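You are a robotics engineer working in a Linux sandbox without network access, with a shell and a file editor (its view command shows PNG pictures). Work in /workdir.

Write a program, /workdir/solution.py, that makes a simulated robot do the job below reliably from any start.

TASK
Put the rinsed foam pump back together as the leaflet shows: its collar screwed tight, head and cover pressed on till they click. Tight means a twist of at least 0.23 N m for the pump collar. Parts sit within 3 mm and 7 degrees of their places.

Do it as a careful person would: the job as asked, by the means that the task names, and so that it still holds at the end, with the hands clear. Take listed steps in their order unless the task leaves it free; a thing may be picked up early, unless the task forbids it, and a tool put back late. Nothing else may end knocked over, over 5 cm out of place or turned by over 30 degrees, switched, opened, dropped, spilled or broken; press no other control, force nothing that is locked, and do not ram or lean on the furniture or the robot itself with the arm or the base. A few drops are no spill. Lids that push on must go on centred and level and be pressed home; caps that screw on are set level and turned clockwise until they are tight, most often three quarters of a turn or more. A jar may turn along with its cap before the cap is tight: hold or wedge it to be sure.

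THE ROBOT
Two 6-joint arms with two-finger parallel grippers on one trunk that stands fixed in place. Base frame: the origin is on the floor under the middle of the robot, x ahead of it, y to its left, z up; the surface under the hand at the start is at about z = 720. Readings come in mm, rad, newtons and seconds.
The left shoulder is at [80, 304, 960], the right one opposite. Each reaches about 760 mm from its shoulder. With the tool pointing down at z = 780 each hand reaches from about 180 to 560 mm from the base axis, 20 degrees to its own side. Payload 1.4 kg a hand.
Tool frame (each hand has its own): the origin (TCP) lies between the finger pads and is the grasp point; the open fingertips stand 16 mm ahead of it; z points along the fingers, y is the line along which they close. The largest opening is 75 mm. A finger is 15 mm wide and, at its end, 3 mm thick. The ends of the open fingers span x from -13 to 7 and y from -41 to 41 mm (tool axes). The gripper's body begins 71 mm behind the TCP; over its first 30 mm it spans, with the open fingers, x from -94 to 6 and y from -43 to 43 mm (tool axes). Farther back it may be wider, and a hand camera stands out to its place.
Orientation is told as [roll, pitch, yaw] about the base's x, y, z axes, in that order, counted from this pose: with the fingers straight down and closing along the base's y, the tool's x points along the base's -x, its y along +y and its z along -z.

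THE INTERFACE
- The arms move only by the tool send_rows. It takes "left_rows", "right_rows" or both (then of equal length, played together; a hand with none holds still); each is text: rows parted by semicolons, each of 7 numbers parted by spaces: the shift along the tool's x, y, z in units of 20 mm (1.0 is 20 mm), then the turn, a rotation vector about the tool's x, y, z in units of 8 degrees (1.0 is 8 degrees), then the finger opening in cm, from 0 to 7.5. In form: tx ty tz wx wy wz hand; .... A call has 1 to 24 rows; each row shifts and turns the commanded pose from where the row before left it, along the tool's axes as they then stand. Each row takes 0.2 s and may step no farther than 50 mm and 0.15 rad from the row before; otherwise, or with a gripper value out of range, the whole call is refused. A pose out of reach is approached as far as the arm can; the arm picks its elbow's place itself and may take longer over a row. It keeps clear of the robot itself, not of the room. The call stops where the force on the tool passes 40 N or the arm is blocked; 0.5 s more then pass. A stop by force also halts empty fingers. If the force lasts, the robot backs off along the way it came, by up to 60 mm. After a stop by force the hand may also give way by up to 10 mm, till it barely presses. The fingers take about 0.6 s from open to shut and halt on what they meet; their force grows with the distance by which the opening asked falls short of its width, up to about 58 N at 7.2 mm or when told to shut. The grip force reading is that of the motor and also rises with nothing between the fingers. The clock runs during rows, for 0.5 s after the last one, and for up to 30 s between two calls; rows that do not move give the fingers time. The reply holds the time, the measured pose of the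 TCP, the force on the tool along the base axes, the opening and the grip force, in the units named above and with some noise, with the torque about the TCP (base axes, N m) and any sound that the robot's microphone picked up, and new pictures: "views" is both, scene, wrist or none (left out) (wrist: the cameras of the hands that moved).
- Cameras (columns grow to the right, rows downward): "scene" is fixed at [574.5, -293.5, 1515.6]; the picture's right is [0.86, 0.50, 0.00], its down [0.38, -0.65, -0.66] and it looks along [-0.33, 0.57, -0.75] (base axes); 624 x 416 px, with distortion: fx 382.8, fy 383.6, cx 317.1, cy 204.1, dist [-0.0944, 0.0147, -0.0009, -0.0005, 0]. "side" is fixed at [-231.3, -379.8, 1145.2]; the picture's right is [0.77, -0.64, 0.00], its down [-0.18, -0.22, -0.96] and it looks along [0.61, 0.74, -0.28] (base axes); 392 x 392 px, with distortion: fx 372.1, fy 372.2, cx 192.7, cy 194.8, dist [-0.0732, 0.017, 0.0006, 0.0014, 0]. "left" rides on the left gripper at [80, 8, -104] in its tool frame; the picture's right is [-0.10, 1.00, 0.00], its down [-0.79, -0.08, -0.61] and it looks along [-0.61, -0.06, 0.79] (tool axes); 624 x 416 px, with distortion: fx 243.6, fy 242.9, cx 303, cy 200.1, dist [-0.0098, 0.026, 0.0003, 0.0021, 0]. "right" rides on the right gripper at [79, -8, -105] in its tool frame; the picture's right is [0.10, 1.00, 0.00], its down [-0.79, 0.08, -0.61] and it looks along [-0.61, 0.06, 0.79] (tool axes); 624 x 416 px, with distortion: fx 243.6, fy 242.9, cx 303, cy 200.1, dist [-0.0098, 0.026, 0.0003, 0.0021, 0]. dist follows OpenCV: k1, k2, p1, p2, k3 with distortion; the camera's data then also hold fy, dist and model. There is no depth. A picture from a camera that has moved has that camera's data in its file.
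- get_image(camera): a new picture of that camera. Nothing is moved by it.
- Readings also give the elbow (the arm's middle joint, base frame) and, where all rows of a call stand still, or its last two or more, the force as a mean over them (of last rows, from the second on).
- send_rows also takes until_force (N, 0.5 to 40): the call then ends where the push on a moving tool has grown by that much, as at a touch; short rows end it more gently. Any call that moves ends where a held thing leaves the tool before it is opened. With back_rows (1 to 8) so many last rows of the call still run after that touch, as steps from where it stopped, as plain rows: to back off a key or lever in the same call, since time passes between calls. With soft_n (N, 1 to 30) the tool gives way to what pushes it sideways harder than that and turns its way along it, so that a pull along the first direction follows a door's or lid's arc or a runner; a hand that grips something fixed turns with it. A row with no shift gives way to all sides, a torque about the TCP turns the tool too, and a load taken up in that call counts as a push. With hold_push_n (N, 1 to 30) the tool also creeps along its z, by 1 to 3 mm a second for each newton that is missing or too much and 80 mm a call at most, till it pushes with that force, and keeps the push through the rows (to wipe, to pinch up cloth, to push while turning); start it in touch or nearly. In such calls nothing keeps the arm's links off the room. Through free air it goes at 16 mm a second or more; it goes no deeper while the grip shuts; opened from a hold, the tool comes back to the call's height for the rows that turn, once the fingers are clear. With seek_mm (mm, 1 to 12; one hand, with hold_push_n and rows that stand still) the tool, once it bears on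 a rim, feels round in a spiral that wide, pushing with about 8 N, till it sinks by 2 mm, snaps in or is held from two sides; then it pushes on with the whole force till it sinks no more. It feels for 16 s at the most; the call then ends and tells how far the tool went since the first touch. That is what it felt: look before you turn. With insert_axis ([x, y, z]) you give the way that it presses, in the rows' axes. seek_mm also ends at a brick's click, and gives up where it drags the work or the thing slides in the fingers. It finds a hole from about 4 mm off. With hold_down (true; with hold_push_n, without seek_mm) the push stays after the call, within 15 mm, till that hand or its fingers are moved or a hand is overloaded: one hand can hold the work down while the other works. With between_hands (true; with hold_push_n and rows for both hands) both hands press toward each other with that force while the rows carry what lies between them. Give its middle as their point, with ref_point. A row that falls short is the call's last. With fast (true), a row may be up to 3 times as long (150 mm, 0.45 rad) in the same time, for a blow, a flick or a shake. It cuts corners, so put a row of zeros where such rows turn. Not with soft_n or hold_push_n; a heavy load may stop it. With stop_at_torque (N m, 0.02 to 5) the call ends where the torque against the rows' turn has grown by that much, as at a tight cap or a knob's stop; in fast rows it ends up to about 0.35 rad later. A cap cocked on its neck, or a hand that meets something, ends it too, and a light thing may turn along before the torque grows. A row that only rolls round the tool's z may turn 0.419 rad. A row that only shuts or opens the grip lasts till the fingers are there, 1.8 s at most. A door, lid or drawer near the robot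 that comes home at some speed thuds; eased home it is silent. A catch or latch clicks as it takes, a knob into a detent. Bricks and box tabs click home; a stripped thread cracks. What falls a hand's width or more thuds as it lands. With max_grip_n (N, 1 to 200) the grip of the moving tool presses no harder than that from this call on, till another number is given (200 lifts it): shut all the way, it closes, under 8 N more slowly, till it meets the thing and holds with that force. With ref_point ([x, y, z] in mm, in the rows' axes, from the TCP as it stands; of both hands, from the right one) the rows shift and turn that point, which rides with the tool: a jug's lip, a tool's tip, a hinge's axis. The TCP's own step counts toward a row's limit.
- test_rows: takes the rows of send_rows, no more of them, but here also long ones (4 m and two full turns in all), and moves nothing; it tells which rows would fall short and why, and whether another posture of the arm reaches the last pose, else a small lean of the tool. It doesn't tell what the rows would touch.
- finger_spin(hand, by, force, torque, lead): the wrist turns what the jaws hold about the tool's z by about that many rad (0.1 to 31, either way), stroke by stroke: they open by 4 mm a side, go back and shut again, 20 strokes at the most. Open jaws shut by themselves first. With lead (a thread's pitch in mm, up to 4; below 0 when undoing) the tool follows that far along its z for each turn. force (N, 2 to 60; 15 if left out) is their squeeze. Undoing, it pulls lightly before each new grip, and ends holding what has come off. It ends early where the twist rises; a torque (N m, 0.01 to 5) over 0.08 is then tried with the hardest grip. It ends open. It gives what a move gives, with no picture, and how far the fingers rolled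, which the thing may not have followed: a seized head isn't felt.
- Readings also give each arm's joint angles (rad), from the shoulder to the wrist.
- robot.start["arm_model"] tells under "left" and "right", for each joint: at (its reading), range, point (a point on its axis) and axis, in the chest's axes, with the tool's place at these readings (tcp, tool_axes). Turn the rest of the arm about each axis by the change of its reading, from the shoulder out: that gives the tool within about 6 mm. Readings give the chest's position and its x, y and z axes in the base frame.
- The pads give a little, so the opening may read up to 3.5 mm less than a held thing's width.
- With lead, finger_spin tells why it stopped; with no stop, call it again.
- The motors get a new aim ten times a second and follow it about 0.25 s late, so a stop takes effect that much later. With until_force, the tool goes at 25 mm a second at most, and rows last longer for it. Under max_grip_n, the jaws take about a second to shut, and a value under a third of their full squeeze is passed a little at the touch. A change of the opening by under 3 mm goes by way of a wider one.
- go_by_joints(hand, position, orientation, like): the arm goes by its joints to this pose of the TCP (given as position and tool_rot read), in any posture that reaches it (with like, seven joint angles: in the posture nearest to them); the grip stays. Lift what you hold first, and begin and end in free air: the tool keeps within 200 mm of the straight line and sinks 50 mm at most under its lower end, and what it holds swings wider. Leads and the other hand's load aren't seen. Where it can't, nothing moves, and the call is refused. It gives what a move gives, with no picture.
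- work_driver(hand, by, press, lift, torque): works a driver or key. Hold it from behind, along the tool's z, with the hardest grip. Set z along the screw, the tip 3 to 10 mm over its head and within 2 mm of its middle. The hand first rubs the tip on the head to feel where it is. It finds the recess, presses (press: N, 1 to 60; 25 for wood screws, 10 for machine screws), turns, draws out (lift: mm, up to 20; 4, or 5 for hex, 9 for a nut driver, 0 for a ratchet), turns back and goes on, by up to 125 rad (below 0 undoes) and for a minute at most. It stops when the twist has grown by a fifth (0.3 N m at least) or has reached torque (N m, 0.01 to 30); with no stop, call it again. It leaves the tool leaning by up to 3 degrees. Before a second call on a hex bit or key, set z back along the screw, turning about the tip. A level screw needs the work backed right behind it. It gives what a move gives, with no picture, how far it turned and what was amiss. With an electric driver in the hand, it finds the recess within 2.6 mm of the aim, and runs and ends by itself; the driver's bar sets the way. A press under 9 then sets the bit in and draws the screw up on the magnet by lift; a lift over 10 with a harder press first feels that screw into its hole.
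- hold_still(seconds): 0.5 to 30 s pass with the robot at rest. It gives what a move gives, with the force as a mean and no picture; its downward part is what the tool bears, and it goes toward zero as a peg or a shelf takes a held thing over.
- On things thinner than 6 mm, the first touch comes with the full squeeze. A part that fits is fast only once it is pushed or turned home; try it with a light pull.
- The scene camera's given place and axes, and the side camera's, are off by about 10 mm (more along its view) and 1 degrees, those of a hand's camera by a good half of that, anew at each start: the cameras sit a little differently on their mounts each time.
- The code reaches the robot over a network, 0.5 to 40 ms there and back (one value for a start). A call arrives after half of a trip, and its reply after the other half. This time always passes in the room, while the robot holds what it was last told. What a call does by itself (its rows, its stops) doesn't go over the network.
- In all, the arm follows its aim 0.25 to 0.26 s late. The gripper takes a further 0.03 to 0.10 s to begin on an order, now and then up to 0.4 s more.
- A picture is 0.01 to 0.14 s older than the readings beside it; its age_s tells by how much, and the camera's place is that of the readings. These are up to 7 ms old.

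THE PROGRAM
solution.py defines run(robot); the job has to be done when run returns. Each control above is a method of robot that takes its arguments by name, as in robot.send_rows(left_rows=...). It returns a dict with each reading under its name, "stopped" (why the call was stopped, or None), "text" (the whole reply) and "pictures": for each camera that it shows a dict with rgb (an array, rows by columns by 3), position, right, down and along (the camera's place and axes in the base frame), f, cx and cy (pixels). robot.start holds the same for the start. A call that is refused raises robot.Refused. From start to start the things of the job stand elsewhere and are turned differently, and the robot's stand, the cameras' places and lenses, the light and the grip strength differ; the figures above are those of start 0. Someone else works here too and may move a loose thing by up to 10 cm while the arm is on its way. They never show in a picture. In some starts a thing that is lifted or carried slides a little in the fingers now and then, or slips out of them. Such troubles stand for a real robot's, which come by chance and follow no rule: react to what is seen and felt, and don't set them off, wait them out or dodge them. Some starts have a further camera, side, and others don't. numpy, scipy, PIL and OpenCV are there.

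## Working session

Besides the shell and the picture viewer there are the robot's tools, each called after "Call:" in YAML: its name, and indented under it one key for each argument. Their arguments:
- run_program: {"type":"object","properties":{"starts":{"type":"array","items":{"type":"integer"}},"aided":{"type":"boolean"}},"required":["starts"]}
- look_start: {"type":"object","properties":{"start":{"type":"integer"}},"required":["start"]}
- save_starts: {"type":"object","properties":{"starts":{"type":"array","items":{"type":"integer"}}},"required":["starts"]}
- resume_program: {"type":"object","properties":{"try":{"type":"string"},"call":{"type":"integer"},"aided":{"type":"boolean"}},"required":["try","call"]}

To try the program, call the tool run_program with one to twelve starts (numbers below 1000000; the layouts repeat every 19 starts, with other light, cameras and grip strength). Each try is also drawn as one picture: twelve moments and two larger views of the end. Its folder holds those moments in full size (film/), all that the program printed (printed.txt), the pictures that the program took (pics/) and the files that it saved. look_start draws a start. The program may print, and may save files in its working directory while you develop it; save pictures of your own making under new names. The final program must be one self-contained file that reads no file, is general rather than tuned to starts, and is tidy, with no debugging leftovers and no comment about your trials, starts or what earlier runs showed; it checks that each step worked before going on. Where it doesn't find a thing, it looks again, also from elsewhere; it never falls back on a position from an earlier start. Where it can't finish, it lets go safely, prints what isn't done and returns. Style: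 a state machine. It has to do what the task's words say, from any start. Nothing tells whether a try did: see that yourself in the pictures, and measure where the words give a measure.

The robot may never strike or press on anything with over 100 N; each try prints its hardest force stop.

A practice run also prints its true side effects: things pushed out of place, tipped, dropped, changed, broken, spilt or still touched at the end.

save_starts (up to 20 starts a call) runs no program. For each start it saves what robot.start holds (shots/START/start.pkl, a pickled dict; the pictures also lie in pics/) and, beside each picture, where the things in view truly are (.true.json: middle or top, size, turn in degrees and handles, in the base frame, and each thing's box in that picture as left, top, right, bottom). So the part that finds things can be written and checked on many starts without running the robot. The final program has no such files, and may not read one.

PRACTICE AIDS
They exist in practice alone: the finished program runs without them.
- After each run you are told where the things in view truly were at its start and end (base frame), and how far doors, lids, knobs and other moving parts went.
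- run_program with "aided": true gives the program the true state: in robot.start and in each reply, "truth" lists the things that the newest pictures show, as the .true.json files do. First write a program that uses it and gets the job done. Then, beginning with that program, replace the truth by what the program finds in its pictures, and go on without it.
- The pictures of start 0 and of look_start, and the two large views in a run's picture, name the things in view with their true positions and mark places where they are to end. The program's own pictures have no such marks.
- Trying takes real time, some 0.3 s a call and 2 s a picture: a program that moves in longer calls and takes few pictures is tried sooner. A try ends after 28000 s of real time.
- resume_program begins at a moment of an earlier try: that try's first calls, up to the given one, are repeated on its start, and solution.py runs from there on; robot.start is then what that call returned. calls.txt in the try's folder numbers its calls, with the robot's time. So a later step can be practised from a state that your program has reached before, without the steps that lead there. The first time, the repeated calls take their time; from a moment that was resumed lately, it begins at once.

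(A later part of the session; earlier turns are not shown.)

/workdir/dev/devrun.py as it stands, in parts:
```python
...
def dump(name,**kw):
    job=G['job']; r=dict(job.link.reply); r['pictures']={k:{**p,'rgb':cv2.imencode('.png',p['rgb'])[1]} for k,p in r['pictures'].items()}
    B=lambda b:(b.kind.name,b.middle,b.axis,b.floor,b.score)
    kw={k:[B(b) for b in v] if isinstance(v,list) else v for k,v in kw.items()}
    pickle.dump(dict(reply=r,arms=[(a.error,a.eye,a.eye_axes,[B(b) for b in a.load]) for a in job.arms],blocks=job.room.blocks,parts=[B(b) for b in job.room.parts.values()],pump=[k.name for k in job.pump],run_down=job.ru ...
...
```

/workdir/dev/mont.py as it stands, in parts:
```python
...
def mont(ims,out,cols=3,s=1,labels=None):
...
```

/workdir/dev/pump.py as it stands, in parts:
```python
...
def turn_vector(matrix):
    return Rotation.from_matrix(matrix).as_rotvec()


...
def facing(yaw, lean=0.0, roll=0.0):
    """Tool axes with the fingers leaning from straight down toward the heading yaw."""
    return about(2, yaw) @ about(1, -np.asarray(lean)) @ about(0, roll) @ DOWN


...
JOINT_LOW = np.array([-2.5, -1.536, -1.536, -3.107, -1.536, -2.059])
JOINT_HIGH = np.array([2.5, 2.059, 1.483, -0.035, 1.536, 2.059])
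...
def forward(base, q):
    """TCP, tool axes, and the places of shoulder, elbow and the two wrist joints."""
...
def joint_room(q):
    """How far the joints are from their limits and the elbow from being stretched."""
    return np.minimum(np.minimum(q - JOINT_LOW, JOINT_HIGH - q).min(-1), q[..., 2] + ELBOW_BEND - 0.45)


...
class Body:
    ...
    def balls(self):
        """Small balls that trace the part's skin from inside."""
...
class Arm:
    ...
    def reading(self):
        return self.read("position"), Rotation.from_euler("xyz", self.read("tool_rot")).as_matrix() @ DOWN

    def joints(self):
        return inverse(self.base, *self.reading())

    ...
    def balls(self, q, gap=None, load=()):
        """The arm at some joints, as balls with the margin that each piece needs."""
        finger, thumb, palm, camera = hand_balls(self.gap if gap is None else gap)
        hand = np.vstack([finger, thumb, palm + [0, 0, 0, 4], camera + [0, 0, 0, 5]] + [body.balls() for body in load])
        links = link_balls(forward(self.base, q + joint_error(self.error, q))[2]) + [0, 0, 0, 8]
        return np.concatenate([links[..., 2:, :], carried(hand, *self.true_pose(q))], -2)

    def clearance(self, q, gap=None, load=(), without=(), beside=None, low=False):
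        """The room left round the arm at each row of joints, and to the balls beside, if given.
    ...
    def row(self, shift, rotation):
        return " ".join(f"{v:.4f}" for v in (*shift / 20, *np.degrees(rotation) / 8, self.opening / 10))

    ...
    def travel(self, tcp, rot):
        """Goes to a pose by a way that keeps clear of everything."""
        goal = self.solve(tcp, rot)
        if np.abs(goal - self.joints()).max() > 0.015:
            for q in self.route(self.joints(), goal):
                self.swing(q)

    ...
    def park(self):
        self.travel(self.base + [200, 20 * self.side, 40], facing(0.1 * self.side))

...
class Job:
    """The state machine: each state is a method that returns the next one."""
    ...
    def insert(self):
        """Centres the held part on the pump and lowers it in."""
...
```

View /tmp/m.png

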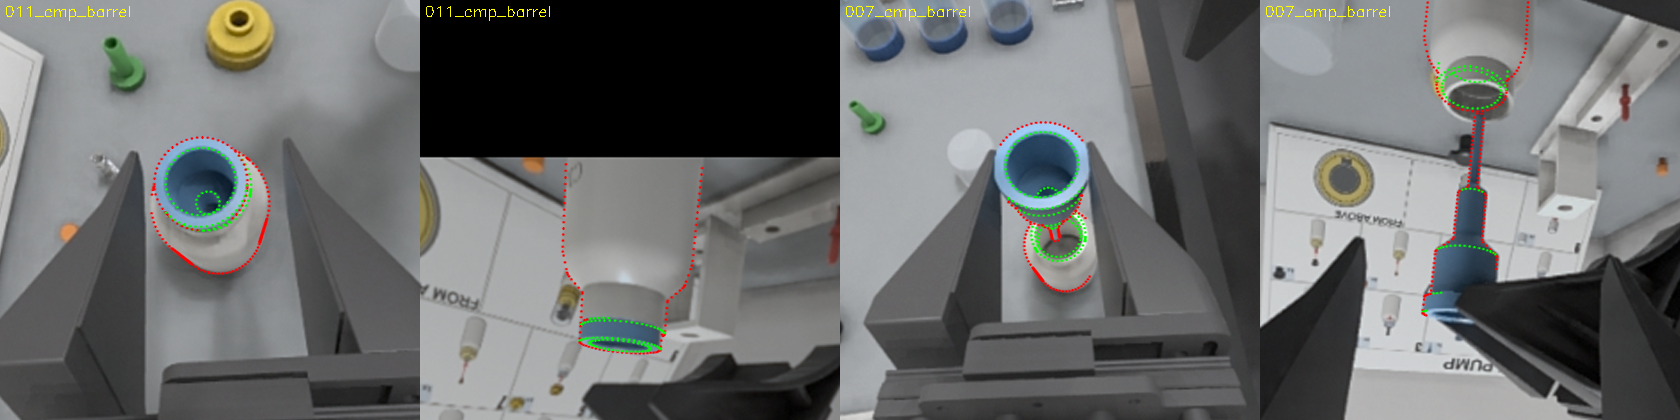

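Call:
run_program:
  starts: [0,1,2,3,5,7,11,15]
  aided: true

```text
start 0: the program ran to its end; ended at 453 s after 137 calls; force stops 0; side effects: pump barrel is still touched; picture: runs/032_start0/film.png
truly, at the start (base frame, mm): pump bottle middle [304.0, 473.0, 779.0], turned -115.0 degrees; pump barrel middle [323.0, 160.0, 732.0], turned 41.0 degrees; pump spring middle [424.0, 113.0, 738.0], turned -70.0 degrees; valve pin middle [326.0, 352.0, 748.0], turned -91.0 degrees; pump piston middle [365.0, 242.0, 743.0], turned 177.0 degrees; foam mesh middle [466.0, 169.0, 730.0], turned 177.0 degrees; pump collar middle [322.0, -2.0, 735.0], turned 162.0 degrees; pump head middle [410.0, 204.0, 734.0], turned 0.0 degrees; pump cover middle [468.0, -52.0, 747.0], turned 143.0 degrees; filter housing middle [305.0, -145.0, 785.0], turned -90.0 degrees; parts holder middle [371.0, 351.0, 762.0], turned -91.0 degrees; filter housing middle [393.0, -145.0, 785.0], turned -90.0 degrees; filter housing middle [481.0, -145.0, 785.0], turned -90.0 degrees; sediment cartridge middle [305.0, -240.0, 777.0], turned -90.0 degrees; drip grid middle [227.0, -200.0, 733.0], turned -90.0 degrees; carbon cartridge middle [393.0, -240.0, 777.0], turned -90.0 degrees
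truly, at the end (base frame, mm): pump bottle middle [343.0, 222.0, 779.0], turned -63.0 degrees; pump barrel middle [300.0, 335.0, 964.0], turned 119.0 degrees; pump spring middle [424.0, 113.0, 738.0], turned -70.0 degrees; valve pin middle [326.0, 352.0, 748.0], turned -91.0 degrees; pump piston middle [373.0, 252.0, 743.0], turned 175.0 degrees; foam mesh middle [466.0, 169.0, 730.0], turned 177.0 degrees; pump collar middle [322.0, -2.0, 735.0], turned 162.0 degrees; pump head middle [410.0, 204.0, 734.0], turned 0.0 degrees; pump cover middle [468.0, -52.0, 747.0], turned 143.0 degrees; filter housing middle [305.0, -145.0, 785.0], turned -90.0 degrees; parts holder middle [371.0, 351.0, 762.0], turned -91.0 degrees; filter housing middle [393.0, -145.0, 785.0], turned -90.0 degrees; drip grid middle [227.0, -200.0, 733.0], turned -90.0 degrees; sediment cartridge middle [305.0, -240.0, 777.0], turned -90.0 degrees; filter housing middle [481.0, -145.0, 785.0], turned -90.0 degrees; carbon cartridge middle [393.0, -240.0, 777.0], turned -90.0 degrees
setback: the right arm could not get there
setback: the right arm could not get there
setback: the right arm could not get there
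setback: the right arm has no clear way
setback: the bottle is nowhere to be seen
Not done: barrel, spring, pin, piston, collar, mesh, head, cover
END calls 137 pics 42 real 2077 cpu 204 setbacks 8 MB 720

start 1: the simulator could not run this start; take another

start 2: the simulator could not run this start; take another

start 3: the program ran to its end; ended at 628 s after 173 calls; force stops 0; side effects: pump barrel is still touched; picture: runs/032_start3/film.png
truly, at the start (base frame, mm): pump bottle middle [427.0, 452.0, 779.0], turned -139.0 degrees; pump barrel middle [541.0, 239.0, 732.0], turned -7.0 degrees; pump spring middle [343.0, 97.0, 738.0], turned 104.0 degrees; valve pin middle [311.0, 307.0, 748.0], turned -87.0 degrees; pump piston middle [517.0, 68.0, 743.0], turned -177.0 degrees; foam mesh middle [450.0, 241.0, 730.0], turned 119.0 degrees; pump collar middle [435.0, 172.0, 735.0], turned 77.0 degrees; pump head middle [438.0, 9.0, 734.0], turned 53.0 degrees; pump cover middle [328.0, 214.0, 747.0], turned -112.0 degrees; filter housing middle [355.0, -145.0, 785.0], turned -90.0 degrees; filter housing middle [443.0, -145.0, 785.0], turned -90.0 degrees; parts holder middle [356.0, 310.0, 762.0], turned -87.0 degrees; drip grid middle [277.0, -200.0, 733.0], turned -90.0 degrees; sediment cartridge middle [355.0, -240.0, 777.0], turned -90.0 degrees; filter housing middle [531.0, -145.0, 785.0], turned -90.0 degrees; carbon cartridge middle [443.0, -240.0, 777.0], turned -90.0 degrees
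truly, at the end (base frame, mm): pump bottle middle [401.0, 159.0, 749.0], turned -110.0 degrees; pump barrel middle [309.0, 332.0, 964.0], turned -88.0 degrees; pump spring middle [343.0, 97.0, 738.0], turned 104.0 degrees; valve pin middle [311.0, 308.0, 748.0], turned -87.0 degrees; pump piston middle [517.0, 68.0, 743.0], turned -177.0 degrees; foam mesh middle [488.0, 295.0, 726.0], turned -179.0 degrees; pump collar middle [443.0, 217.0, 735.0], turned 92.0 degrees; pump head middle [438.0, 9.0, 734.0], turned 53.0 degrees; pump cover middle [359.0, 253.0, 747.0], turned -109.0 degrees; leaflet middle [679.0, 133.0, 853.0], turned -89.0 degrees; filter housing middle [443.0, -145.0, 785.0], turned -90.0 degrees; filter housing middle [531.0, -145.0, 785.0], turned -90.0 degrees; filter housing middle [355.0, -145.0, 785.0], turned -90.0 degrees; parts holder middle [356.0, 310.0, 762.0], turned -87.0 degrees; carbon cartridge middle [443.0, -240.0, 777.0], turned -90.0 degrees; ceramic cartridge middle [531.0, -240.0, 777.0], turned -90.0 degrees
setback: the bottle is not where it was
setback: the bottle is nowhere to be seen
setback: the bottle is nowhere to be seen
setback: the barrel is nowhere to be seen
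Not done: barrel, spring, pin, piston, collar, mesh, head, cover
END calls 173 pics 61 real 2504 cpu 295 setbacks 10 MB 706

start 5: the program ran to its end; ended at 281 s after 81 calls; force stops 0; side effects: pump barrel is still touched; picture: runs/032_start5/film.png
truly, at the start (base frame, mm): pump bottle middle [270.0, 229.0, 779.0], turned 5.0 degrees; pump barrel middle [377.0, 280.0, 734.0], turned 44.0 degrees; pump spring middle [412.0, 426.0, 738.0], turned 44.0 degrees; valve pin middle [267.0, 331.0, 748.0], turned -87.0 degrees; pump piston middle [431.0, 77.0, 743.0], turned 46.0 degrees; foam mesh middle [492.0, 165.0, 730.0], turned -135.0 degrees; pump collar middle [385.0, -60.0, 735.0], turned -146.0 degrees; pump head middle [409.0, 19.0, 734.0], turned 38.0 degrees; pump cover middle [369.0, 153.0, 747.0], turned 101.0 degrees; sediment cartridge middle [305.0, -240.0, 777.0], turned -90.0 degrees; carbon cartridge middle [393.0, -240.0, 777.0], turned -90.0 degrees; seal ring middle [245.0, -352.0, 734.0], turned -90.0 degrees; parts holder middle [312.0, 333.0, 762.0], turned -87.0 degrees; seal ring middle [245.0, -440.0, 734.0], turned -90.0 degrees; seal rest middle [245.0, -440.0, 726.0], turned -90.0 degrees; water filter base middle [410.0, -440.0, 750.0], turned -90.0 degrees
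truly, at the end (base frame, mm): pump bottle middle [270.0, 229.0, 779.0], turned 5.0 degrees; pump barrel middle [221.0, 315.0, 969.0], turned 97.0 degrees; valve pin middle [267.0, 331.0, 748.0], turned -87.0 degrees; pump piston middle [431.0, 77.0, 743.0], turned 46.0 degrees; foam mesh middle [492.0, 165.0, 730.0], turned -135.0 degrees; pump collar middle [385.0, -60.0, 735.0], turned -146.0 degrees; pump head middle [409.0, 19.0, 734.0], turned 38.0 degrees; pump cover middle [369.0, 153.0, 747.0], turned 101.0 degrees; filter housing middle [481.0, -145.0, 785.0], turned -90.0 degrees; leaflet middle [631.0, 213.0, 853.0], turned -89.0 degrees; filter housing middle [393.0, -145.0, 785.0], turned -90.0 degrees; parts holder middle [312.0, 334.0, 762.0], turned -87.0 degrees; ceramic cartridge middle [481.0, -240.0, 777.0], turned -90.0 degrees; filter housing middle [305.0, -145.0, 785.0], turned -90.0 degrees; carbon cartridge middle [393.0, -240.0, 777.0], turned -90.0 degrees; sediment cartridge middle [305.0, -240.0, 777.0], turned -90.0 degrees
setback: the bottle is not where it was
setback: there is no room for the right arm where it should go
setback: there is no room for the right arm where it should go
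setback: the barrel is nowhere to be seen
setback: the barrel is nowhere to be seen
Not done: barrel, spring, pin, piston, collar, mesh, head, cover
END calls 81 pics 30 real 1770 cpu 184 setbacks 9 MB 660

start 7: the program ran to its end; ended at 343 s after 131 calls; force stops 0; side effects: none; picture: runs/032_start7/film.png
truly, at the start (base frame, mm): pump bottle middle [261.0, 114.0, 779.0], turned 0.0 degrees; pump barrel middle [366.0, 183.0, 732.0], turned 179.0 degrees; pump spring middle [265.0, 47.0, 738.0], turned -64.0 degrees; valve pin middle [264.0, 313.0, 748.0], turned -79.0 degrees; pump piston middle [412.0, 162.0, 743.0], turned -105.0 degrees; foam mesh middle [240.0, 458.0, 730.0], turned -4.0 degrees; pump collar middle [452.0, 25.0, 735.0], turned -40.0 degrees; pump head middle [430.0, 227.0, 734.0], turned -24.0 degrees; pump cover middle [244.0, 210.0, 747.0], turned -108.0 degrees; filter housing middle [305.0, -145.0, 785.0], turned -90.0 degrees; parts holder middle [308.0, 321.0, 762.0], turned -79.0 degrees; filter housing middle [393.0, -145.0, 785.0], turned -90.0 degrees; sediment cartridge middle [305.0, -240.0, 777.0], turned -90.0 degrees; filter housing middle [481.0, -145.0, 785.0], turned -90.0 degrees; drip grid middle [227.0, -200.0, 733.0], turned -90.0 degrees; carbon cartridge middle [393.0, -240.0, 777.0], turned -90.0 degrees
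truly, at the end (base frame, mm): pump bottle middle [261.0, 114.0, 779.0], turned -1.0 degrees; pump barrel middle [261.0, 114.0, 789.0], turned 2.0 degrees; pump spring middle [260.0, 114.0, 800.0], turned 6.0 degrees; valve pin middle [264.0, 313.0, 748.0], turned -79.0 degrees; pump piston middle [412.0, 162.0, 743.0], turned -105.0 degrees; foam mesh middle [240.0, 458.0, 730.0], turned -4.0 degrees; pump collar middle [452.0, 25.0, 735.0], turned -40.0 degrees; pump head middle [430.0, 227.0, 734.0], turned -24.0 degrees; pump cover middle [244.0, 210.0, 747.0], turned -108.0 degrees; parts holder middle [308.0, 321.0, 762.0], turned -79.0 degrees; filter housing middle [305.0, -145.0, 785.0], turned -90.0 degrees; filter housing middle [393.0, -145.0, 785.0], turned -90.0 degrees; filter housing middle [481.0, -145.0, 785.0], turned -90.0 degrees; leaflet middle [632.0, 155.0, 853.0], turned -89.0 degrees; sediment cartridge middle [305.0, -240.0, 777.0], turned -90.0 degrees; carbon cartridge middle [393.0, -240.0, 777.0], turned -90.0 degrees
setback: the right arm could not get there
setback: the right arm could not get there
setback: the right arm could not get there
setback: the right arm could not get there
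setback: the right arm could not get there
Not done: pin, piston, collar, mesh, head, cover
END calls 131 pics 36 real 1864 cpu 185 setbacks 8 MB 718

start 11: the program ran to its end; ended at 416 s after 139 calls; force stops 0; side effects: pump barrel is still touched; picture: runs/032_start11/film.png
truly, at the start (base frame, mm): pump bottle middle [478.0, 186.0, 779.0], turned -170.0 degrees; pump barrel middle [290.0, 86.0, 732.0], turned -20.0 degrees; pump spring middle [205.0, 333.0, 738.0], turned 29.0 degrees; valve pin middle [327.0, 347.0, 748.0], turned -82.0 degrees; pump piston middle [347.0, 258.0, 743.0], turned -132.0 degrees; foam mesh middle [411.0, 239.0, 730.0], turned -105.0 degrees; pump collar middle [292.0, -16.0, 735.0], turned -100.0 degrees; pump head middle [237.0, 181.0, 734.0], turned -54.0 degrees; pump cover middle [395.0, -35.0, 747.0], turned -28.0 degrees; filter housing middle [305.0, -145.0, 785.0], turned -90.0 degrees; parts holder middle [372.0, 353.0, 762.0], turned -82.0 degrees; filter housing middle [393.0, -145.0, 785.0], turned -90.0 degrees; filter housing middle [481.0, -145.0, 785.0], turned -90.0 degrees; sediment cartridge middle [305.0, -240.0, 777.0], turned -90.0 degrees; drip grid middle [227.0, -200.0, 733.0], turned -90.0 degrees; carbon cartridge middle [393.0, -240.0, 777.0], turned -90.0 degrees
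truly, at the end (base frame, mm): pump bottle middle [450.0, 143.0, 779.0], turned -158.0 degrees; pump barrel middle [210.0, 313.0, 965.0], turned 100.0 degrees; pump spring middle [205.0, 333.0, 738.0], turned 29.0 degrees; valve pin middle [327.0, 347.0, 748.0], turned -82.0 degrees; pump piston middle [347.0, 258.0, 743.0], turned -132.0 degrees; foam mesh middle [411.0, 239.0, 730.0], turned -105.0 degrees; pump collar middle [292.0, -16.0, 735.0], turned -100.0 degrees; pump head middle [237.0, 181.0, 734.0], turned -54.0 degrees; pump cover middle [395.0, -35.0, 747.0], turned -28.0 degrees; filter housing middle [481.0, -145.0, 785.0], turned -90.0 degrees; filter housing middle [393.0, -145.0, 785.0], turned -90.0 degrees; ceramic cartridge middle [481.0, -240.0, 777.0], turned -90.0 degrees; parts holder middle [372.0, 353.0, 762.0], turned -82.0 degrees; filter housing middle [305.0, -145.0, 785.0], turned -90.0 degrees; leaflet middle [635.0, 292.0, 853.0], turned -93.0 degrees; carbon cartridge middle [393.0, -240.0, 777.0], turned -90.0 degrees
setback: the bottle is not where it was
setback: the right arm could not get there
setback: the bottle is nowhere to be seen
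setback: the barrel is nowhere to be seen
Not done: barrel, spring, pin, piston, collar, mesh, head, cover
END calls 139 pics 42 real 2034 cpu 230 setbacks 8 MB 732

start 15: the program ran to its end; ended at 431 s after 135 calls; force stops 0; side effects: pump barrel is still touched; picture: runs/032_start15/film.png
truly, at the start (base frame, mm): pump bottle middle [487.0, 238.0, 779.0], turned 179.0 degrees; pump barrel middle [247.0, 151.0, 732.0], turned 63.0 degrees; pump spring middle [237.0, 20.0, 738.0], turned 51.0 degrees; valve pin middle [321.0, 323.0, 748.0], turned -84.0 degrees; pump piston middle [350.0, 447.0, 743.0], turned -43.0 degrees; foam mesh middle [192.0, 322.0, 730.0], turned -166.0 degrees; pump collar middle [396.0, 148.0, 735.0], turned 127.0 degrees; pump head middle [315.0, -4.0, 734.0], turned 125.0 degrees; pump cover middle [406.0, -40.0, 747.0], turned -113.0 degrees; filter housing middle [305.0, -145.0, 785.0], turned -90.0 degrees; parts holder middle [366.0, 328.0, 762.0], turned -84.0 degrees; filter housing middle [393.0, -145.0, 785.0], turned -90.0 degrees; filter housing middle [481.0, -145.0, 785.0], turned -90.0 degrees; sediment cartridge middle [305.0, -240.0, 777.0], turned -90.0 degrees; drip grid middle [227.0, -200.0, 733.0], turned -90.0 degrees; carbon cartridge middle [393.0, -240.0, 777.0], turned -90.0 degrees
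truly, at the end (base frame, mm): pump bottle middle [380.0, 55.0, 749.0], turned 69.0 degrees; pump barrel middle [200.0, 324.0, 967.0], turned 78.0 degrees; pump spring middle [237.0, 20.0, 738.0], turned 51.0 degrees; pump piston middle [350.0, 447.0, 743.0], turned -43.0 degrees; pump collar middle [409.0, 156.0, 735.0], turned 134.0 degrees; pump head middle [315.0, -4.0, 734.0], turned 125.0 degrees; pump cover middle [406.0, -40.0, 747.0], turned -113.0 degrees; filter housing middle [481.0, -145.0, 785.0], turned -90.0 degrees; filter housing middle [393.0, -145.0, 785.0], turned -90.0 degrees; ceramic cartridge middle [481.0, -240.0, 777.0], turned -90.0 degrees; filter housing middle [305.0, -145.0, 785.0], turned -90.0 degrees; carbon cartridge middle [393.0, -240.0, 777.0], turned -90.0 degrees; leaflet middle [645.0, 195.0, 853.0], turned -91.0 degrees; parts holder middle [366.0, 328.0, 762.0], turned -84.0 degrees; sediment cartridge middle [305.0, -240.0, 777.0], turned -90.0 degrees; drip grid middle [227.0, -200.0, 733.0], turned -90.0 degrees
setback: the right arm could not get there
setback: the right arm could not get there
setback: the right arm could not get there
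setback: there is no room for the right arm where it should go
setback: the barrel is nowhere to be seen
Not done: barrel, spring, pin, piston, collar, mesh, head, cover
END calls 135 pics 45 real 2069 cpu 192 setbacks 8 MB 697
```

```bash
cd /workdir/runs; cut -c1-190 032_start0/log.txt; echo ------; cut -c1-190 032_start7/log.txt
```

```text
SURVEY bottle call0 pics0 real1 sim0
FETCH bottle call36 pics16 real160 sim60
  001_pick_bottle l d[3.7 4.6 2.2] s0.72 tilt0 T[12.8 -4.5  0.4] 0
  002_pick_bottle l d[ 1.7 -0.1  0.7] s0.48 tilt0 T[14.5 -4.5  1. ] 0
  gap 57.5 58.0
PUT_DOWN bottle call50 pics18 real200 sim106
FETCH barrel call67 pics21 real1522 sim198
  003_pick_barrel l d[0.6 2.9 3. ] s0.65 tilt81 T[  9.7 -13.3   2.1] 80
  004_pick_barrel l d[ 2.3 -0.9  1.4] s0.59 tilt82 T[ 12.  -14.2   3.5] 80
  gap 37.5 38.0
INSERT barrel call81 pics23 real1586 sim235
  005_cmp_barrel foot138.1 d[ 4.4 -1.3] tilt4.0 lift4.7 bot0.54 bar0.73 T foot134 d[3. 1.] tilt4
  006_cmp_barrel foot124.9 d[2.7 0.1] tilt0.3 lift-0.6 bot0.59 bar0.75 T foot126 d[2. 1.] tilt1
setback: the bottle is not where it was
RECOVER barrel call93 pics29 real1686 sim275
FIND_PUMP barrel call93 pics29 real1686 sim275
   [100] right hand out of reach, approached as far as the arm can: row 11 (row 11: the arm would meet the robot's body; short by 4.0 mm and 0.017 rad)
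setback: the right arm could not get there
RECOVER barrel call100 pics31 real1762 sim308
FIND_PUMP barrel call102 pics31 real1773 sim312
   [103] right hand out of reach, approached as far as the arm can: row 5 (row 5: the arm would meet the robot's body; short by 6.0 mm and 0.0 rad)
setback: the right arm could not get there
RECOVER barrel call103 pics31 real1778 sim315
FIND_PUMP barrel call105 pics31 real1787 sim320
   [109] right hand out of reach, approached as far as the arm can: row 3 (row 3: the arm would meet the robot's body; short by 12.0 mm and 0.035 rad)
setback: the right arm could not get there
RECOVER barrel call109 pics32 real1816 sim334
FIND_PUMP barrel call111 pics32 real1825 sim338
setback: the right arm has no clear way
RECOVER barrel call111 pics32 real1826 sim338
FIND_PUMP barrel call113 pics32 real1836 sim344
setback: the bottle is nowhere to be seen
GIVE_UP barrel call137 pics42 real2077 sim453
Not done: barrel, spring, pin, piston, collar, mesh, head, cover
END calls 137 pics 42 real 2077 cpu 204 setbacks 8 MB 720
------
SURVEY bottle call0 pics0 real1 sim0
FETCH barrel call41 pics18 real1455 sim104
  001_pick_barrel l d[-0.6  1.7  1.2] s0.68 tilt80 T[-0.4 -8.7  1.2] 80
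  002_pick_barrel l d[-0.  -1.5  0.1] s0.63 tilt80 T[ -0.4 -10.2   1.2] 80
  gap 37.1 38.0
INSERT barrel call54 pics20 real1507 sim140
  003_cmp_barrel foot142.0 d[3.8 2.7] tilt0.3 lift-1.1 bot0.49 bar0.81 T foot142 d[5. 5.] tilt1
  004_cmp_barrel foot132.2 d[-0.3  0. ] tilt0.3 lift-1.7 bot0.50 bar0.80 T foot132 d[0. 2.] tilt1
  005_cmp_barrel foot40.5 d[1.9 1.6] tilt1.1 lift-1.3 bot0.59 bar0.57 T foot41 d[2. 2.] tilt1
    steer 2.3/4.5/1 0.6/2.3/1 1.1/1.7/1 0.5/1.3/2 1.1/-0.9/0 0.7/-1.8/-0
  reached 16.71 12.0 0 [-1.7 -0.3  5.2]
CHECK barrel call80 pics26 real1654 sim207
  006_cmp_barrel CHECK tilt0.6 bot 0.1/0.61 bar -0.3/0.88 T 0.0 tilt0
FETCH spring call81 pics28 real1659 sim209
  007_pick_spring l d[-1.6 -4.9  0. ] s0.69 tilt0 T[ -6.5 -12.8   0.3] 0
  008_pick_spring l d[2.5 2.6 0. ] s0.59 tilt0 T[ -4.  -10.3   0.3] 0
  gap 8.4 10.0
INSERT spring call99 pics30 real1725 sim260
  009_cmp_spring foot149.0 d[-5.9  1.1] tilt1.0 lift-0.0 bot0.60 bar0.87 spr0.49 T foot150 d[-7.  1.] tilt2
  010_cmp_spring foot127.8 d[-0.5 -0.7] tilt0.5 lift-0.3 bot0.51 bar0.81 spr0.56 T foot131 d[-1. -1.] tilt1
CHECK spring call122 pics34 real1816 sim312
    steer 0.8/1.8/0 1.0/1.5/0 0.6/-0.7/2 0.7/-2.2/-0 0.8/1.7/1 0.8/1.7/-0 0.8/0.2/-0 0.4/0.6/0
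  011_cmp_spring CHECK tilt0.1 bot 0.1/0.58 bar -0.0/0.89 spr 1.3/0.28 T 0.0 tilt0
FETCH pin call123 pics36 real1822 sim313
   [124] right hand out of reach, approached as far as the arm can: row 4 (row 4: the arm would meet the robot's body; short by 4.0 mm and 0.0 rad)
setback: the right arm could not get there
RECOVER pin call124 pics36 real1829 sim319
FETCH pin call124 pics36 real1829 sim319
   [125] right hand out of reach, approached as far as the arm can: row 3 (row 3: the arm would meet the robot's body; short by 17.0 mm and 0.052 rad)
setback: the right arm could not get there
RECOVER pin call125 pics36 real1832 sim322
FETCH pin call125 pics36 real1832 sim322
   [126] right hand out of reach, approached as far as the arm can: row 1 (row 1: the arm would meet the robot's body; short by 15.0 mm and 0.0 rad)
setback: the right arm could not get there
RECOVER pin call126 pics36 real1836 sim324
FETCH pin call126 pics36 real1836 sim324
   [127] right hand out of reach, approached as far as the arm can: row 1 (row 1: the arm would meet the robot's body; short by 5.0 mm and 0.035 rad)
setback: the right arm could not get there
RECOVER pin call127 pics36 real1840 sim328
FETCH pin call127 pics36 real1840 sim328
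   [128] right hand out of reach, approached as far as the arm can: row 1 (row 1: the arm would meet the robot's body; short by 4.0 mm and 0.035 rad)
setback: the right arm could not get there
RECOVER pin call128 pics36 real1846 sim332
FETCH pin call128 pics36 real1846 sim332
   [129] right hand out of reach, approached as far as the arm can: row 2 (row 2: the arm would meet the robot's body; short by 7.0 mm and 0.035 rad)
setback: the right arm could not get there
RECOVER pin call129 pics36 real1852 sim336
FETCH pin call129 pics36 real1852 sim336
   [130] right hand out of reach, approached as far as the arm can: row 1 (row 1: the arm would meet the robot's body; short by 25.0 mm and 0.0 rad)
setback: the right arm could not get there
RECOVER pin call130 pics36 real1859 sim340
FETCH pin call130 pics36 real1859 sim340
   [131] right hand out of reach, approached as far as the arm can: row 1 (row 1: the arm would meet the robot's body; short by 8.0 mm and 0.017 rad)
setback: the right arm could not get there
GIVE_UP pin call131 pics36 real1864 sim343
Not done: pin, piston, collar, mesh, head, cover
END calls 131 pics 36 real 1864 cpu 185 setbacks 8 MB 718
```

```bash
cd /workdir/runs; for s in 3 5 11 15; do echo "---- $s"; cut -c1-190 032_start$s/log.txt | grep -v "^RECOVER" | head -32; done; sed -n 120,126p 032_start7/calls.txt | cut -c1-300
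```

```text
---- 3
SURVEY bottle call0 pics0 real1 sim0
FETCH bottle call36 pics16 real180 sim60
  001_pick_bottle l d[-1.6  2.3  1.4] s0.64 tilt0 T[-1.9 -1.7  1.6] 0
  002_pick_bottle l d[-0.2 -0.4  1. ] s0.51 tilt0 T[-2.  -2.2  2.6] 0
  gap 38.3 39.2
PUT_DOWN bottle call51 pics18 real1474 sim122
FETCH barrel call68 pics21 real1563 sim166
  003_pick_barrel l d[-1.2 -4.6  2.1] s0.69 tilt79 T[-2.6 -8.9  1.3] 80
  004_pick_barrel l d[0.4 2.4 0. ] s0.65 tilt79 T[-2.2 -6.5  1.4] 80
  gap 37.1 38.0
INSERT barrel call83 pics23 real1628 sim211
  005_cmp_barrel foot138.5 d[8.6 1.3] tilt2.0 lift-0.8 bot0.30 bar0.91 T foot133 d[10.  6.] tilt2
  006_cmp_barrel foot129.1 d[1.7 2.9] tilt0.3 lift-1.7 bot0.35 bar0.89 T foot126 d[2. 5.] tilt0
setback: the bottle is not where it was
FIND_PUMP barrel call94 pics29 real1700 sim246
setback: the bottle is nowhere to be seen
FIND_PUMP barrel call121 pics39 real1967 sim381
setback: the bottle is nowhere to be seen
FIND_PUMP barrel call152 pics52 real2307 sim536
setback: the barrel is nowhere to be seen
GIVE_UP barrel call173 pics61 real2504 sim628
Not done: barrel, spring, pin, piston, collar, mesh, head, cover
END calls 173 pics 61 real 2504 cpu 295 setbacks 10 MB 706
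---- 5
SURVEY bottle call0 pics0 real1 sim0
FETCH barrel call42 pics18 real1474 sim145
  001_pick_barrel l d[-3.8 -0.1  4.4] s0.70 tilt84 T[-11.6  -4.2   2.4] 84
  002_pick_barrel l d[1.3 1.2 0. ] s0.69 tilt85 T[-10.3  -3.    2.4] 84
  gap 37.4 38.0
INSERT barrel call56 pics20 real1534 sim183
setback: the bottle is not where it was
FIND_PUMP barrel call62 pics22 real1592 sim207
setback: there is no room for the right arm where it should go
FIND_PUMP barrel call67 pics23 real1643 sim228
setback: there is no room for the right arm where it should go
FIND_PUMP barrel call68 pics24 real1659 sim234
setback: the barrel is nowhere to be seen
setback: the barrel is nowhere to be seen
GIVE_UP barrel call81 pics30 real1770 sim281
Not done: barrel, spring, pin, piston, collar, mesh, head, cover
END calls 81 pics 30 real 1770 cpu 184 setbacks 9 MB 660
---- 11
SURVEY bottle call0 pics0 real1 sim0
   [1] head pan, tilt: [0.009, 1.201]
   [2] head pan, tilt: [0.009, 1.201]
   [3] head pan, tilt: [0.009, 1.201]
   [4] head pan, tilt: [0.009, 1.201]
   [5] head pan, tilt: [0.009, 1.201]
   [6] head pan, tilt: [0.009, 1.201]
   [7] head pan, tilt: [0.009, 1.201]
   [8] head pan, tilt: [0.009, 1.201]
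   [9] head pan, tilt: [0.009, 1.201]
   [10] head pan, tilt: [0.009, 1.201]
   [11] head pan, tilt: [0.009, 1.201]
   [12] head pan, tilt: [0.009, 1.201]
   [13] head pan, tilt: [0.009, 1.201]
   [14] head pan, tilt: [0.009, 1.201]
   [15] head pan, tilt: [0.009, 1.201]
   [16] head pan, tilt: [0.009, 1.201]
   [17] head pan, tilt: [0.009, 1.201]
   [18] head pan, tilt: [0.009, 1.201]
   [19] head pan, tilt: [0.009, 1.201]
   [20] head pan, tilt: [0.009, 1.201]
   [21] head pan, tilt: [0.009, 1.201]
   [22] head pan, tilt: [0.009, 1.201]
   [23] head pan, tilt: [0.009, 1.201]
   [24] head pan, tilt: [0.009, 1.201]
   [25] head pan, tilt: [0.009, 1.201]
   [26] head pan, tilt: [0.009, 1.201]
   [27] head pan, tilt: [0.009, 1.201]
   [28] head pan, tilt: [0.009, 1.201]
   [29] head pan, tilt: [0.009, 1.201]
   [30] head pan, tilt: [0.009, 1.201]
   [31] head pan, tilt: [0.009, 1.201]
---- 15
SURVEY bottle call0 pics0 real1 sim0
FETCH bottle call36 pics16 real164 sim60
  001_pick_bottle l d[4.5 2.1 1.9] s0.73 tilt0 T[ 10.2 -16.1   3.6] 0
  002_pick_bottle l d[ 0.1 -1.2  2. ] s0.70 tilt0 T[ 10.2 -17.3   5.6] 0
  gap 38.3 39.2
PUT_DOWN bottle call49 pics18 real202 sim108
FETCH barrel call68 pics21 real1515 sim174
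  003_pick_barrel l d[ 0.6 -0.   2. ] s0.71 tilt80 T[  8.1 -12.9   4.2] 80
  004_pick_barrel l d[ 0.  -0.9  0.4] s0.69 tilt81 T[  8.1 -13.9   4.6] 80
  gap 37.1 38.0
INSERT barrel call79 pics23 real1564 sim204
setback: the bottle is not where it was
FIND_PUMP barrel call85 pics25 real1612 sim225
   [91] right hand out of reach, approached as far as the arm can: row 4 (row 4: the arm would meet the robot's body; short by 7.0 mm and 0.035 rad)
setback: the right arm could not get there
FIND_PUMP barrel call91 pics27 real1683 sim253
   [100] right hand out of reach, approached as far as the arm can: row 11 (row 11: the arm would meet the robot's body; short by 4.0 mm and 0.035 rad)
setback: the right arm could not get there
FIND_PUMP barrel call100 pics31 real1781 sim290
   [101] right hand out of reach, approached as far as the arm can: row 2 (row 2: the arm would meet the robot's body; short by 6.0 mm and 0.017 rad)
setback: the right arm could not get there
FIND_PUMP barrel call101 pics31 real1785 sim292
setback: there is no room for the right arm where it should go
FIND_PUMP barrel call114 pics37 real1904 sim346
setback: the barrel is nowhere to be seen
GIVE_UP barrel call135 pics45 real2069 sim431
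Not done: barrel, spring, pin, piston, collar, mesh, head, cover
END calls 135 pics 45 real 2069 cpu 192 setbacks 8 MB 697
120 307.2 s send_rows
121 309.5 s send_rows
122 311.5 s send_rows
123 313.0 s send_rows
124 319.1 s send_rows
125 321.8 s send_rows
126 324.5 s send_rows
```

View /workdir/runs/032_start7/film.png

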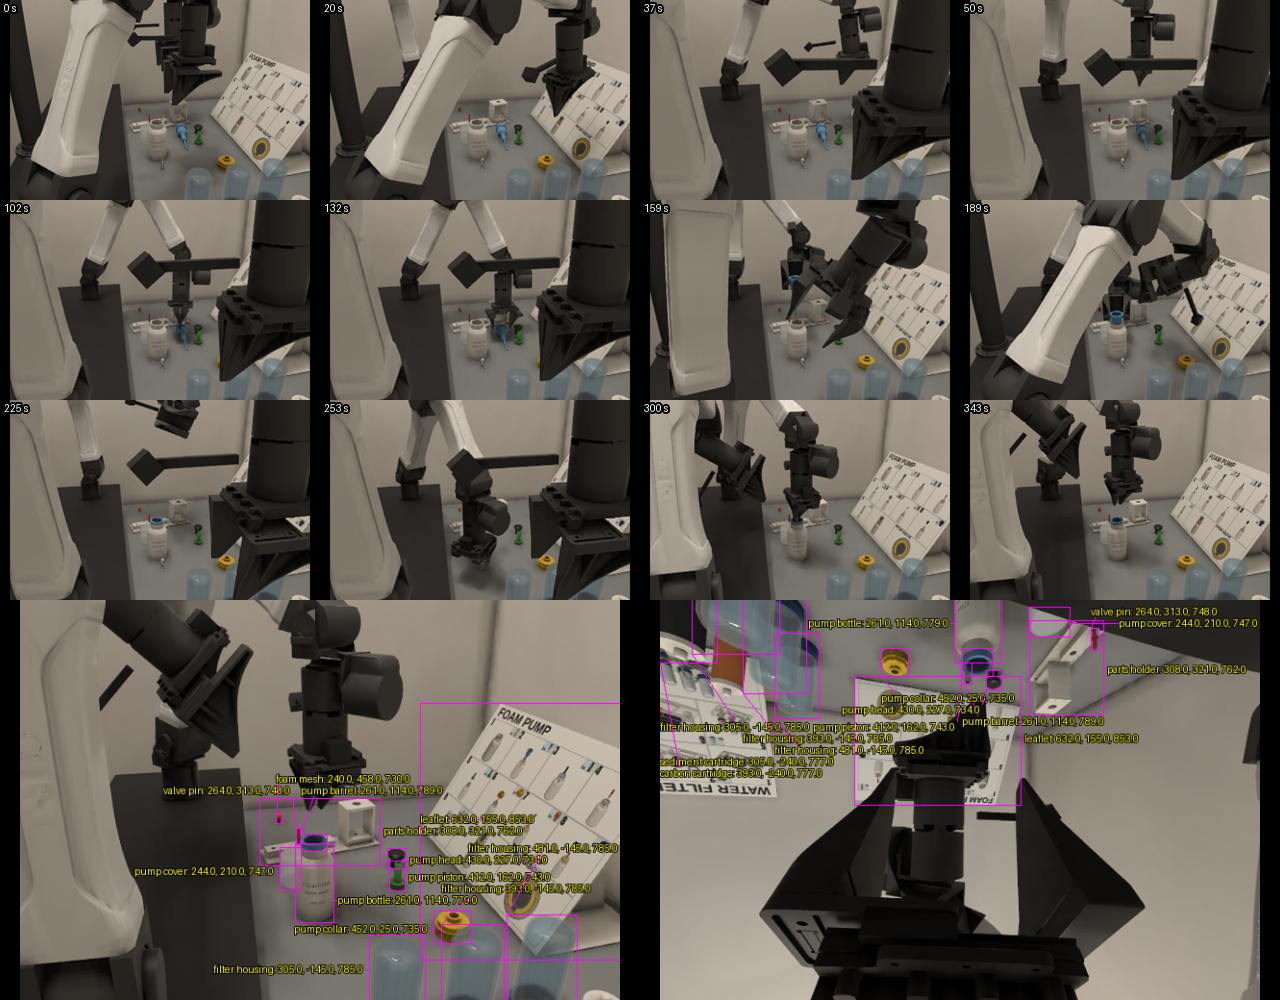

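```bash
cd /workdir; ls runs/032_start7/film | head -20; ls runs/032_start5/pics | tail -12; cat dev/mont.py; python3 - <<'E'
import sys,glob,cv2; sys.path.insert(0,'/workdir/dev'); from mont import mont
ims=[];L=[]
for s in (0,3,5,7,11,15):
    for c in ('scene','side'):
        f=glob.glob('/workdir/shots/%d/**/*%s.png'%(s,c),recursive=True)
        if f: ims.append(cv2.resize(cv2.imread(f[0]),(468,312))); L.append('%d %s'%(s,c))
mont(ims,'/tmp/m.png',4,1,L)
E
```

```text
00_0s.png
01_20s.png
02_37s.png
03_50s.png
04_102s.png
05_132s.png
06_159s.png
07_189s.png
08_225s.png
09_253s.png
10_300s.png
11_343s.png
089_right.json
089_right.png
091_right.json
091_right.png
094_right.json
094_right.png
096_right.json
096_right.png
101_right.json
101_right.png
103_right.json
103_right.png
import pickle,cv2,numpy as np,sys
def mont(ims,out,cols=3,s=1,labels=None):
    ims=[np.ascontiguousarray(i) for i in ims]
    ims=[cv2.resize(i,None,fx=s,fy=s,interpolation=cv2.INTER_CUBIC) for i in ims]
    H=max(i.shape[0] for i in ims);W=max(i.shape[1] for i in ims)
    ims=[cv2.copyMakeBorder(i,0,H-i.shape[0],0,W-i.shape[1],cv2.BORDER_CONSTANT) for i in ims]
    if labels:
        for i,l in zip(ims,labels): cv2.putText(i,str(l),(4,16),0,0.5,(0,255,255),1)
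    while len(ims)%cols: ims.append(np.zeros_like(ims[0]))
    cv2.imwrite(out,np.vstack([np.hstack(ims[j:j+cols]) for j in range(0,len(ims),cols)]))
def load(f): return pickle.load(open(f,'rb'))
```

View /tmp/m.png

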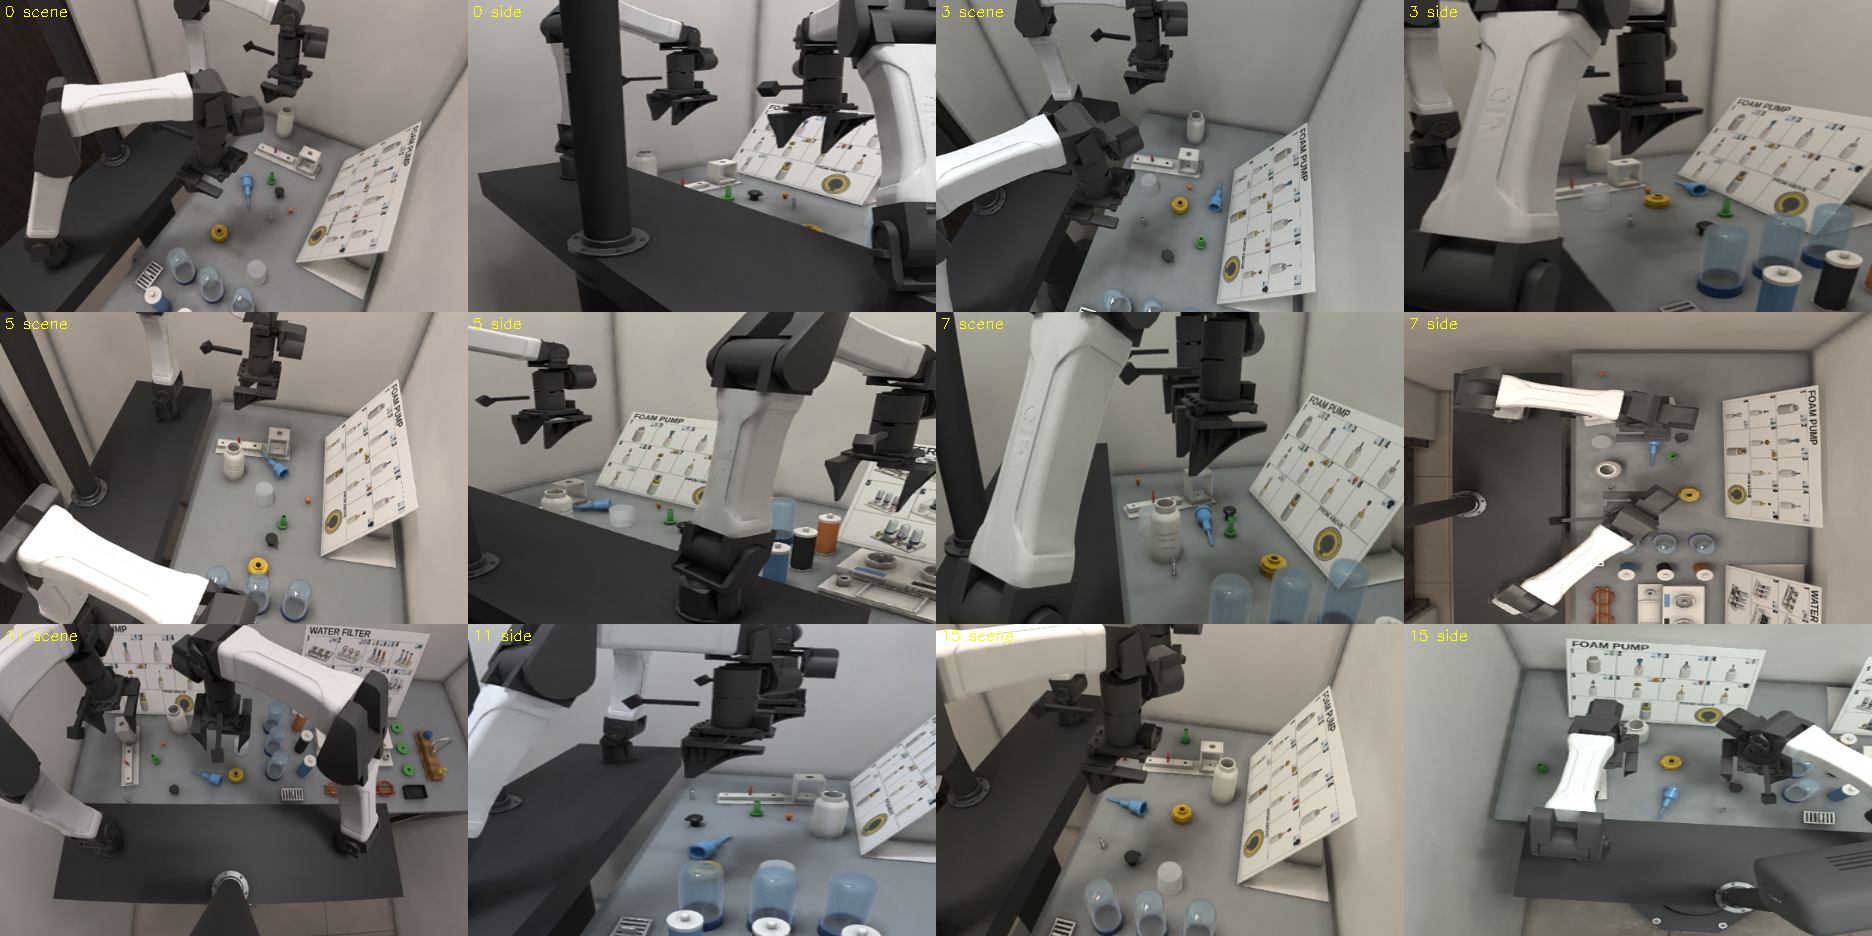

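```bash
cd /workdir; cat > solution.py <<'E'
import os; os.environ['OMP_NUM_THREADS']=os.environ['OPENBLAS_NUM_THREADS']='1'
import sys,time,pickle; sys.path.insert(0,'/workdir/dev')
from pump import *
np.set_printoptions(suppress=True,linewidth=200,precision=2)
def run(robot):
    job=Job(robot); b,a=job.arms; res=[]
    b.park(); a.travel(np.array([300,-150,1000.]),facing(0.4))
    rng=np.random.default_rng(int(abs(robot.start['left_position'][0]*1000))); t0=time.time(); shown=0
    tcp0,rot0=a.reading(); q0=a.joints()
    while time.time()-t0<300:
        q=rng.uniform([-0.3,-0.9,-1.0,-1.5,-1.4,-2.0],[1.7,1.2,1.4,-0.05+1.6,1.4,2.0]) 
        q=np.clip(q,JOINT_LOW+0.06,JOINT_HIGH-0.06)
        q[3]=rng.uniform(JOINT_LOW[3]+0.06,JOINT_HIGH[3]-0.06)
        tcp,rot,_=forward(a.base,q)
        if tcp[2]<730 or tcp[2]>1150 or tcp[0]<80 or rot[2,2]>0.3 or joint_room(q)<0.05 or tcp[1]>200: continue
        if a.clearance(q[None],75.,beside=b.balls(b.joints()))[0]<-15: continue
        n=12; qs=q0+np.linspace(0,1,n+1)[1:,None]*(q-q0); T,R,_=forward(a.base,qs); rows=[]; t,r=tcp0,rot0
        for t1,r1 in zip(T,R): rows.append(a.row(r.T@(t1-t),turn_vector(r.T@r1))); t,r=t1,r1
        try: rep=robot.test_rows(right_rows=';'.join(rows))
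        except robot.Refused as e: print('ref',e); continue
        res.append((qs,rep['text']))
        if 'body' in rep['text'] and shown<2 or len(res)==1: print(rep['text'][:600]); shown+=1
    pickle.dump((a.base,res),open('res.pkl','wb')); print(len(res))
E
```

```text
(no output)
```

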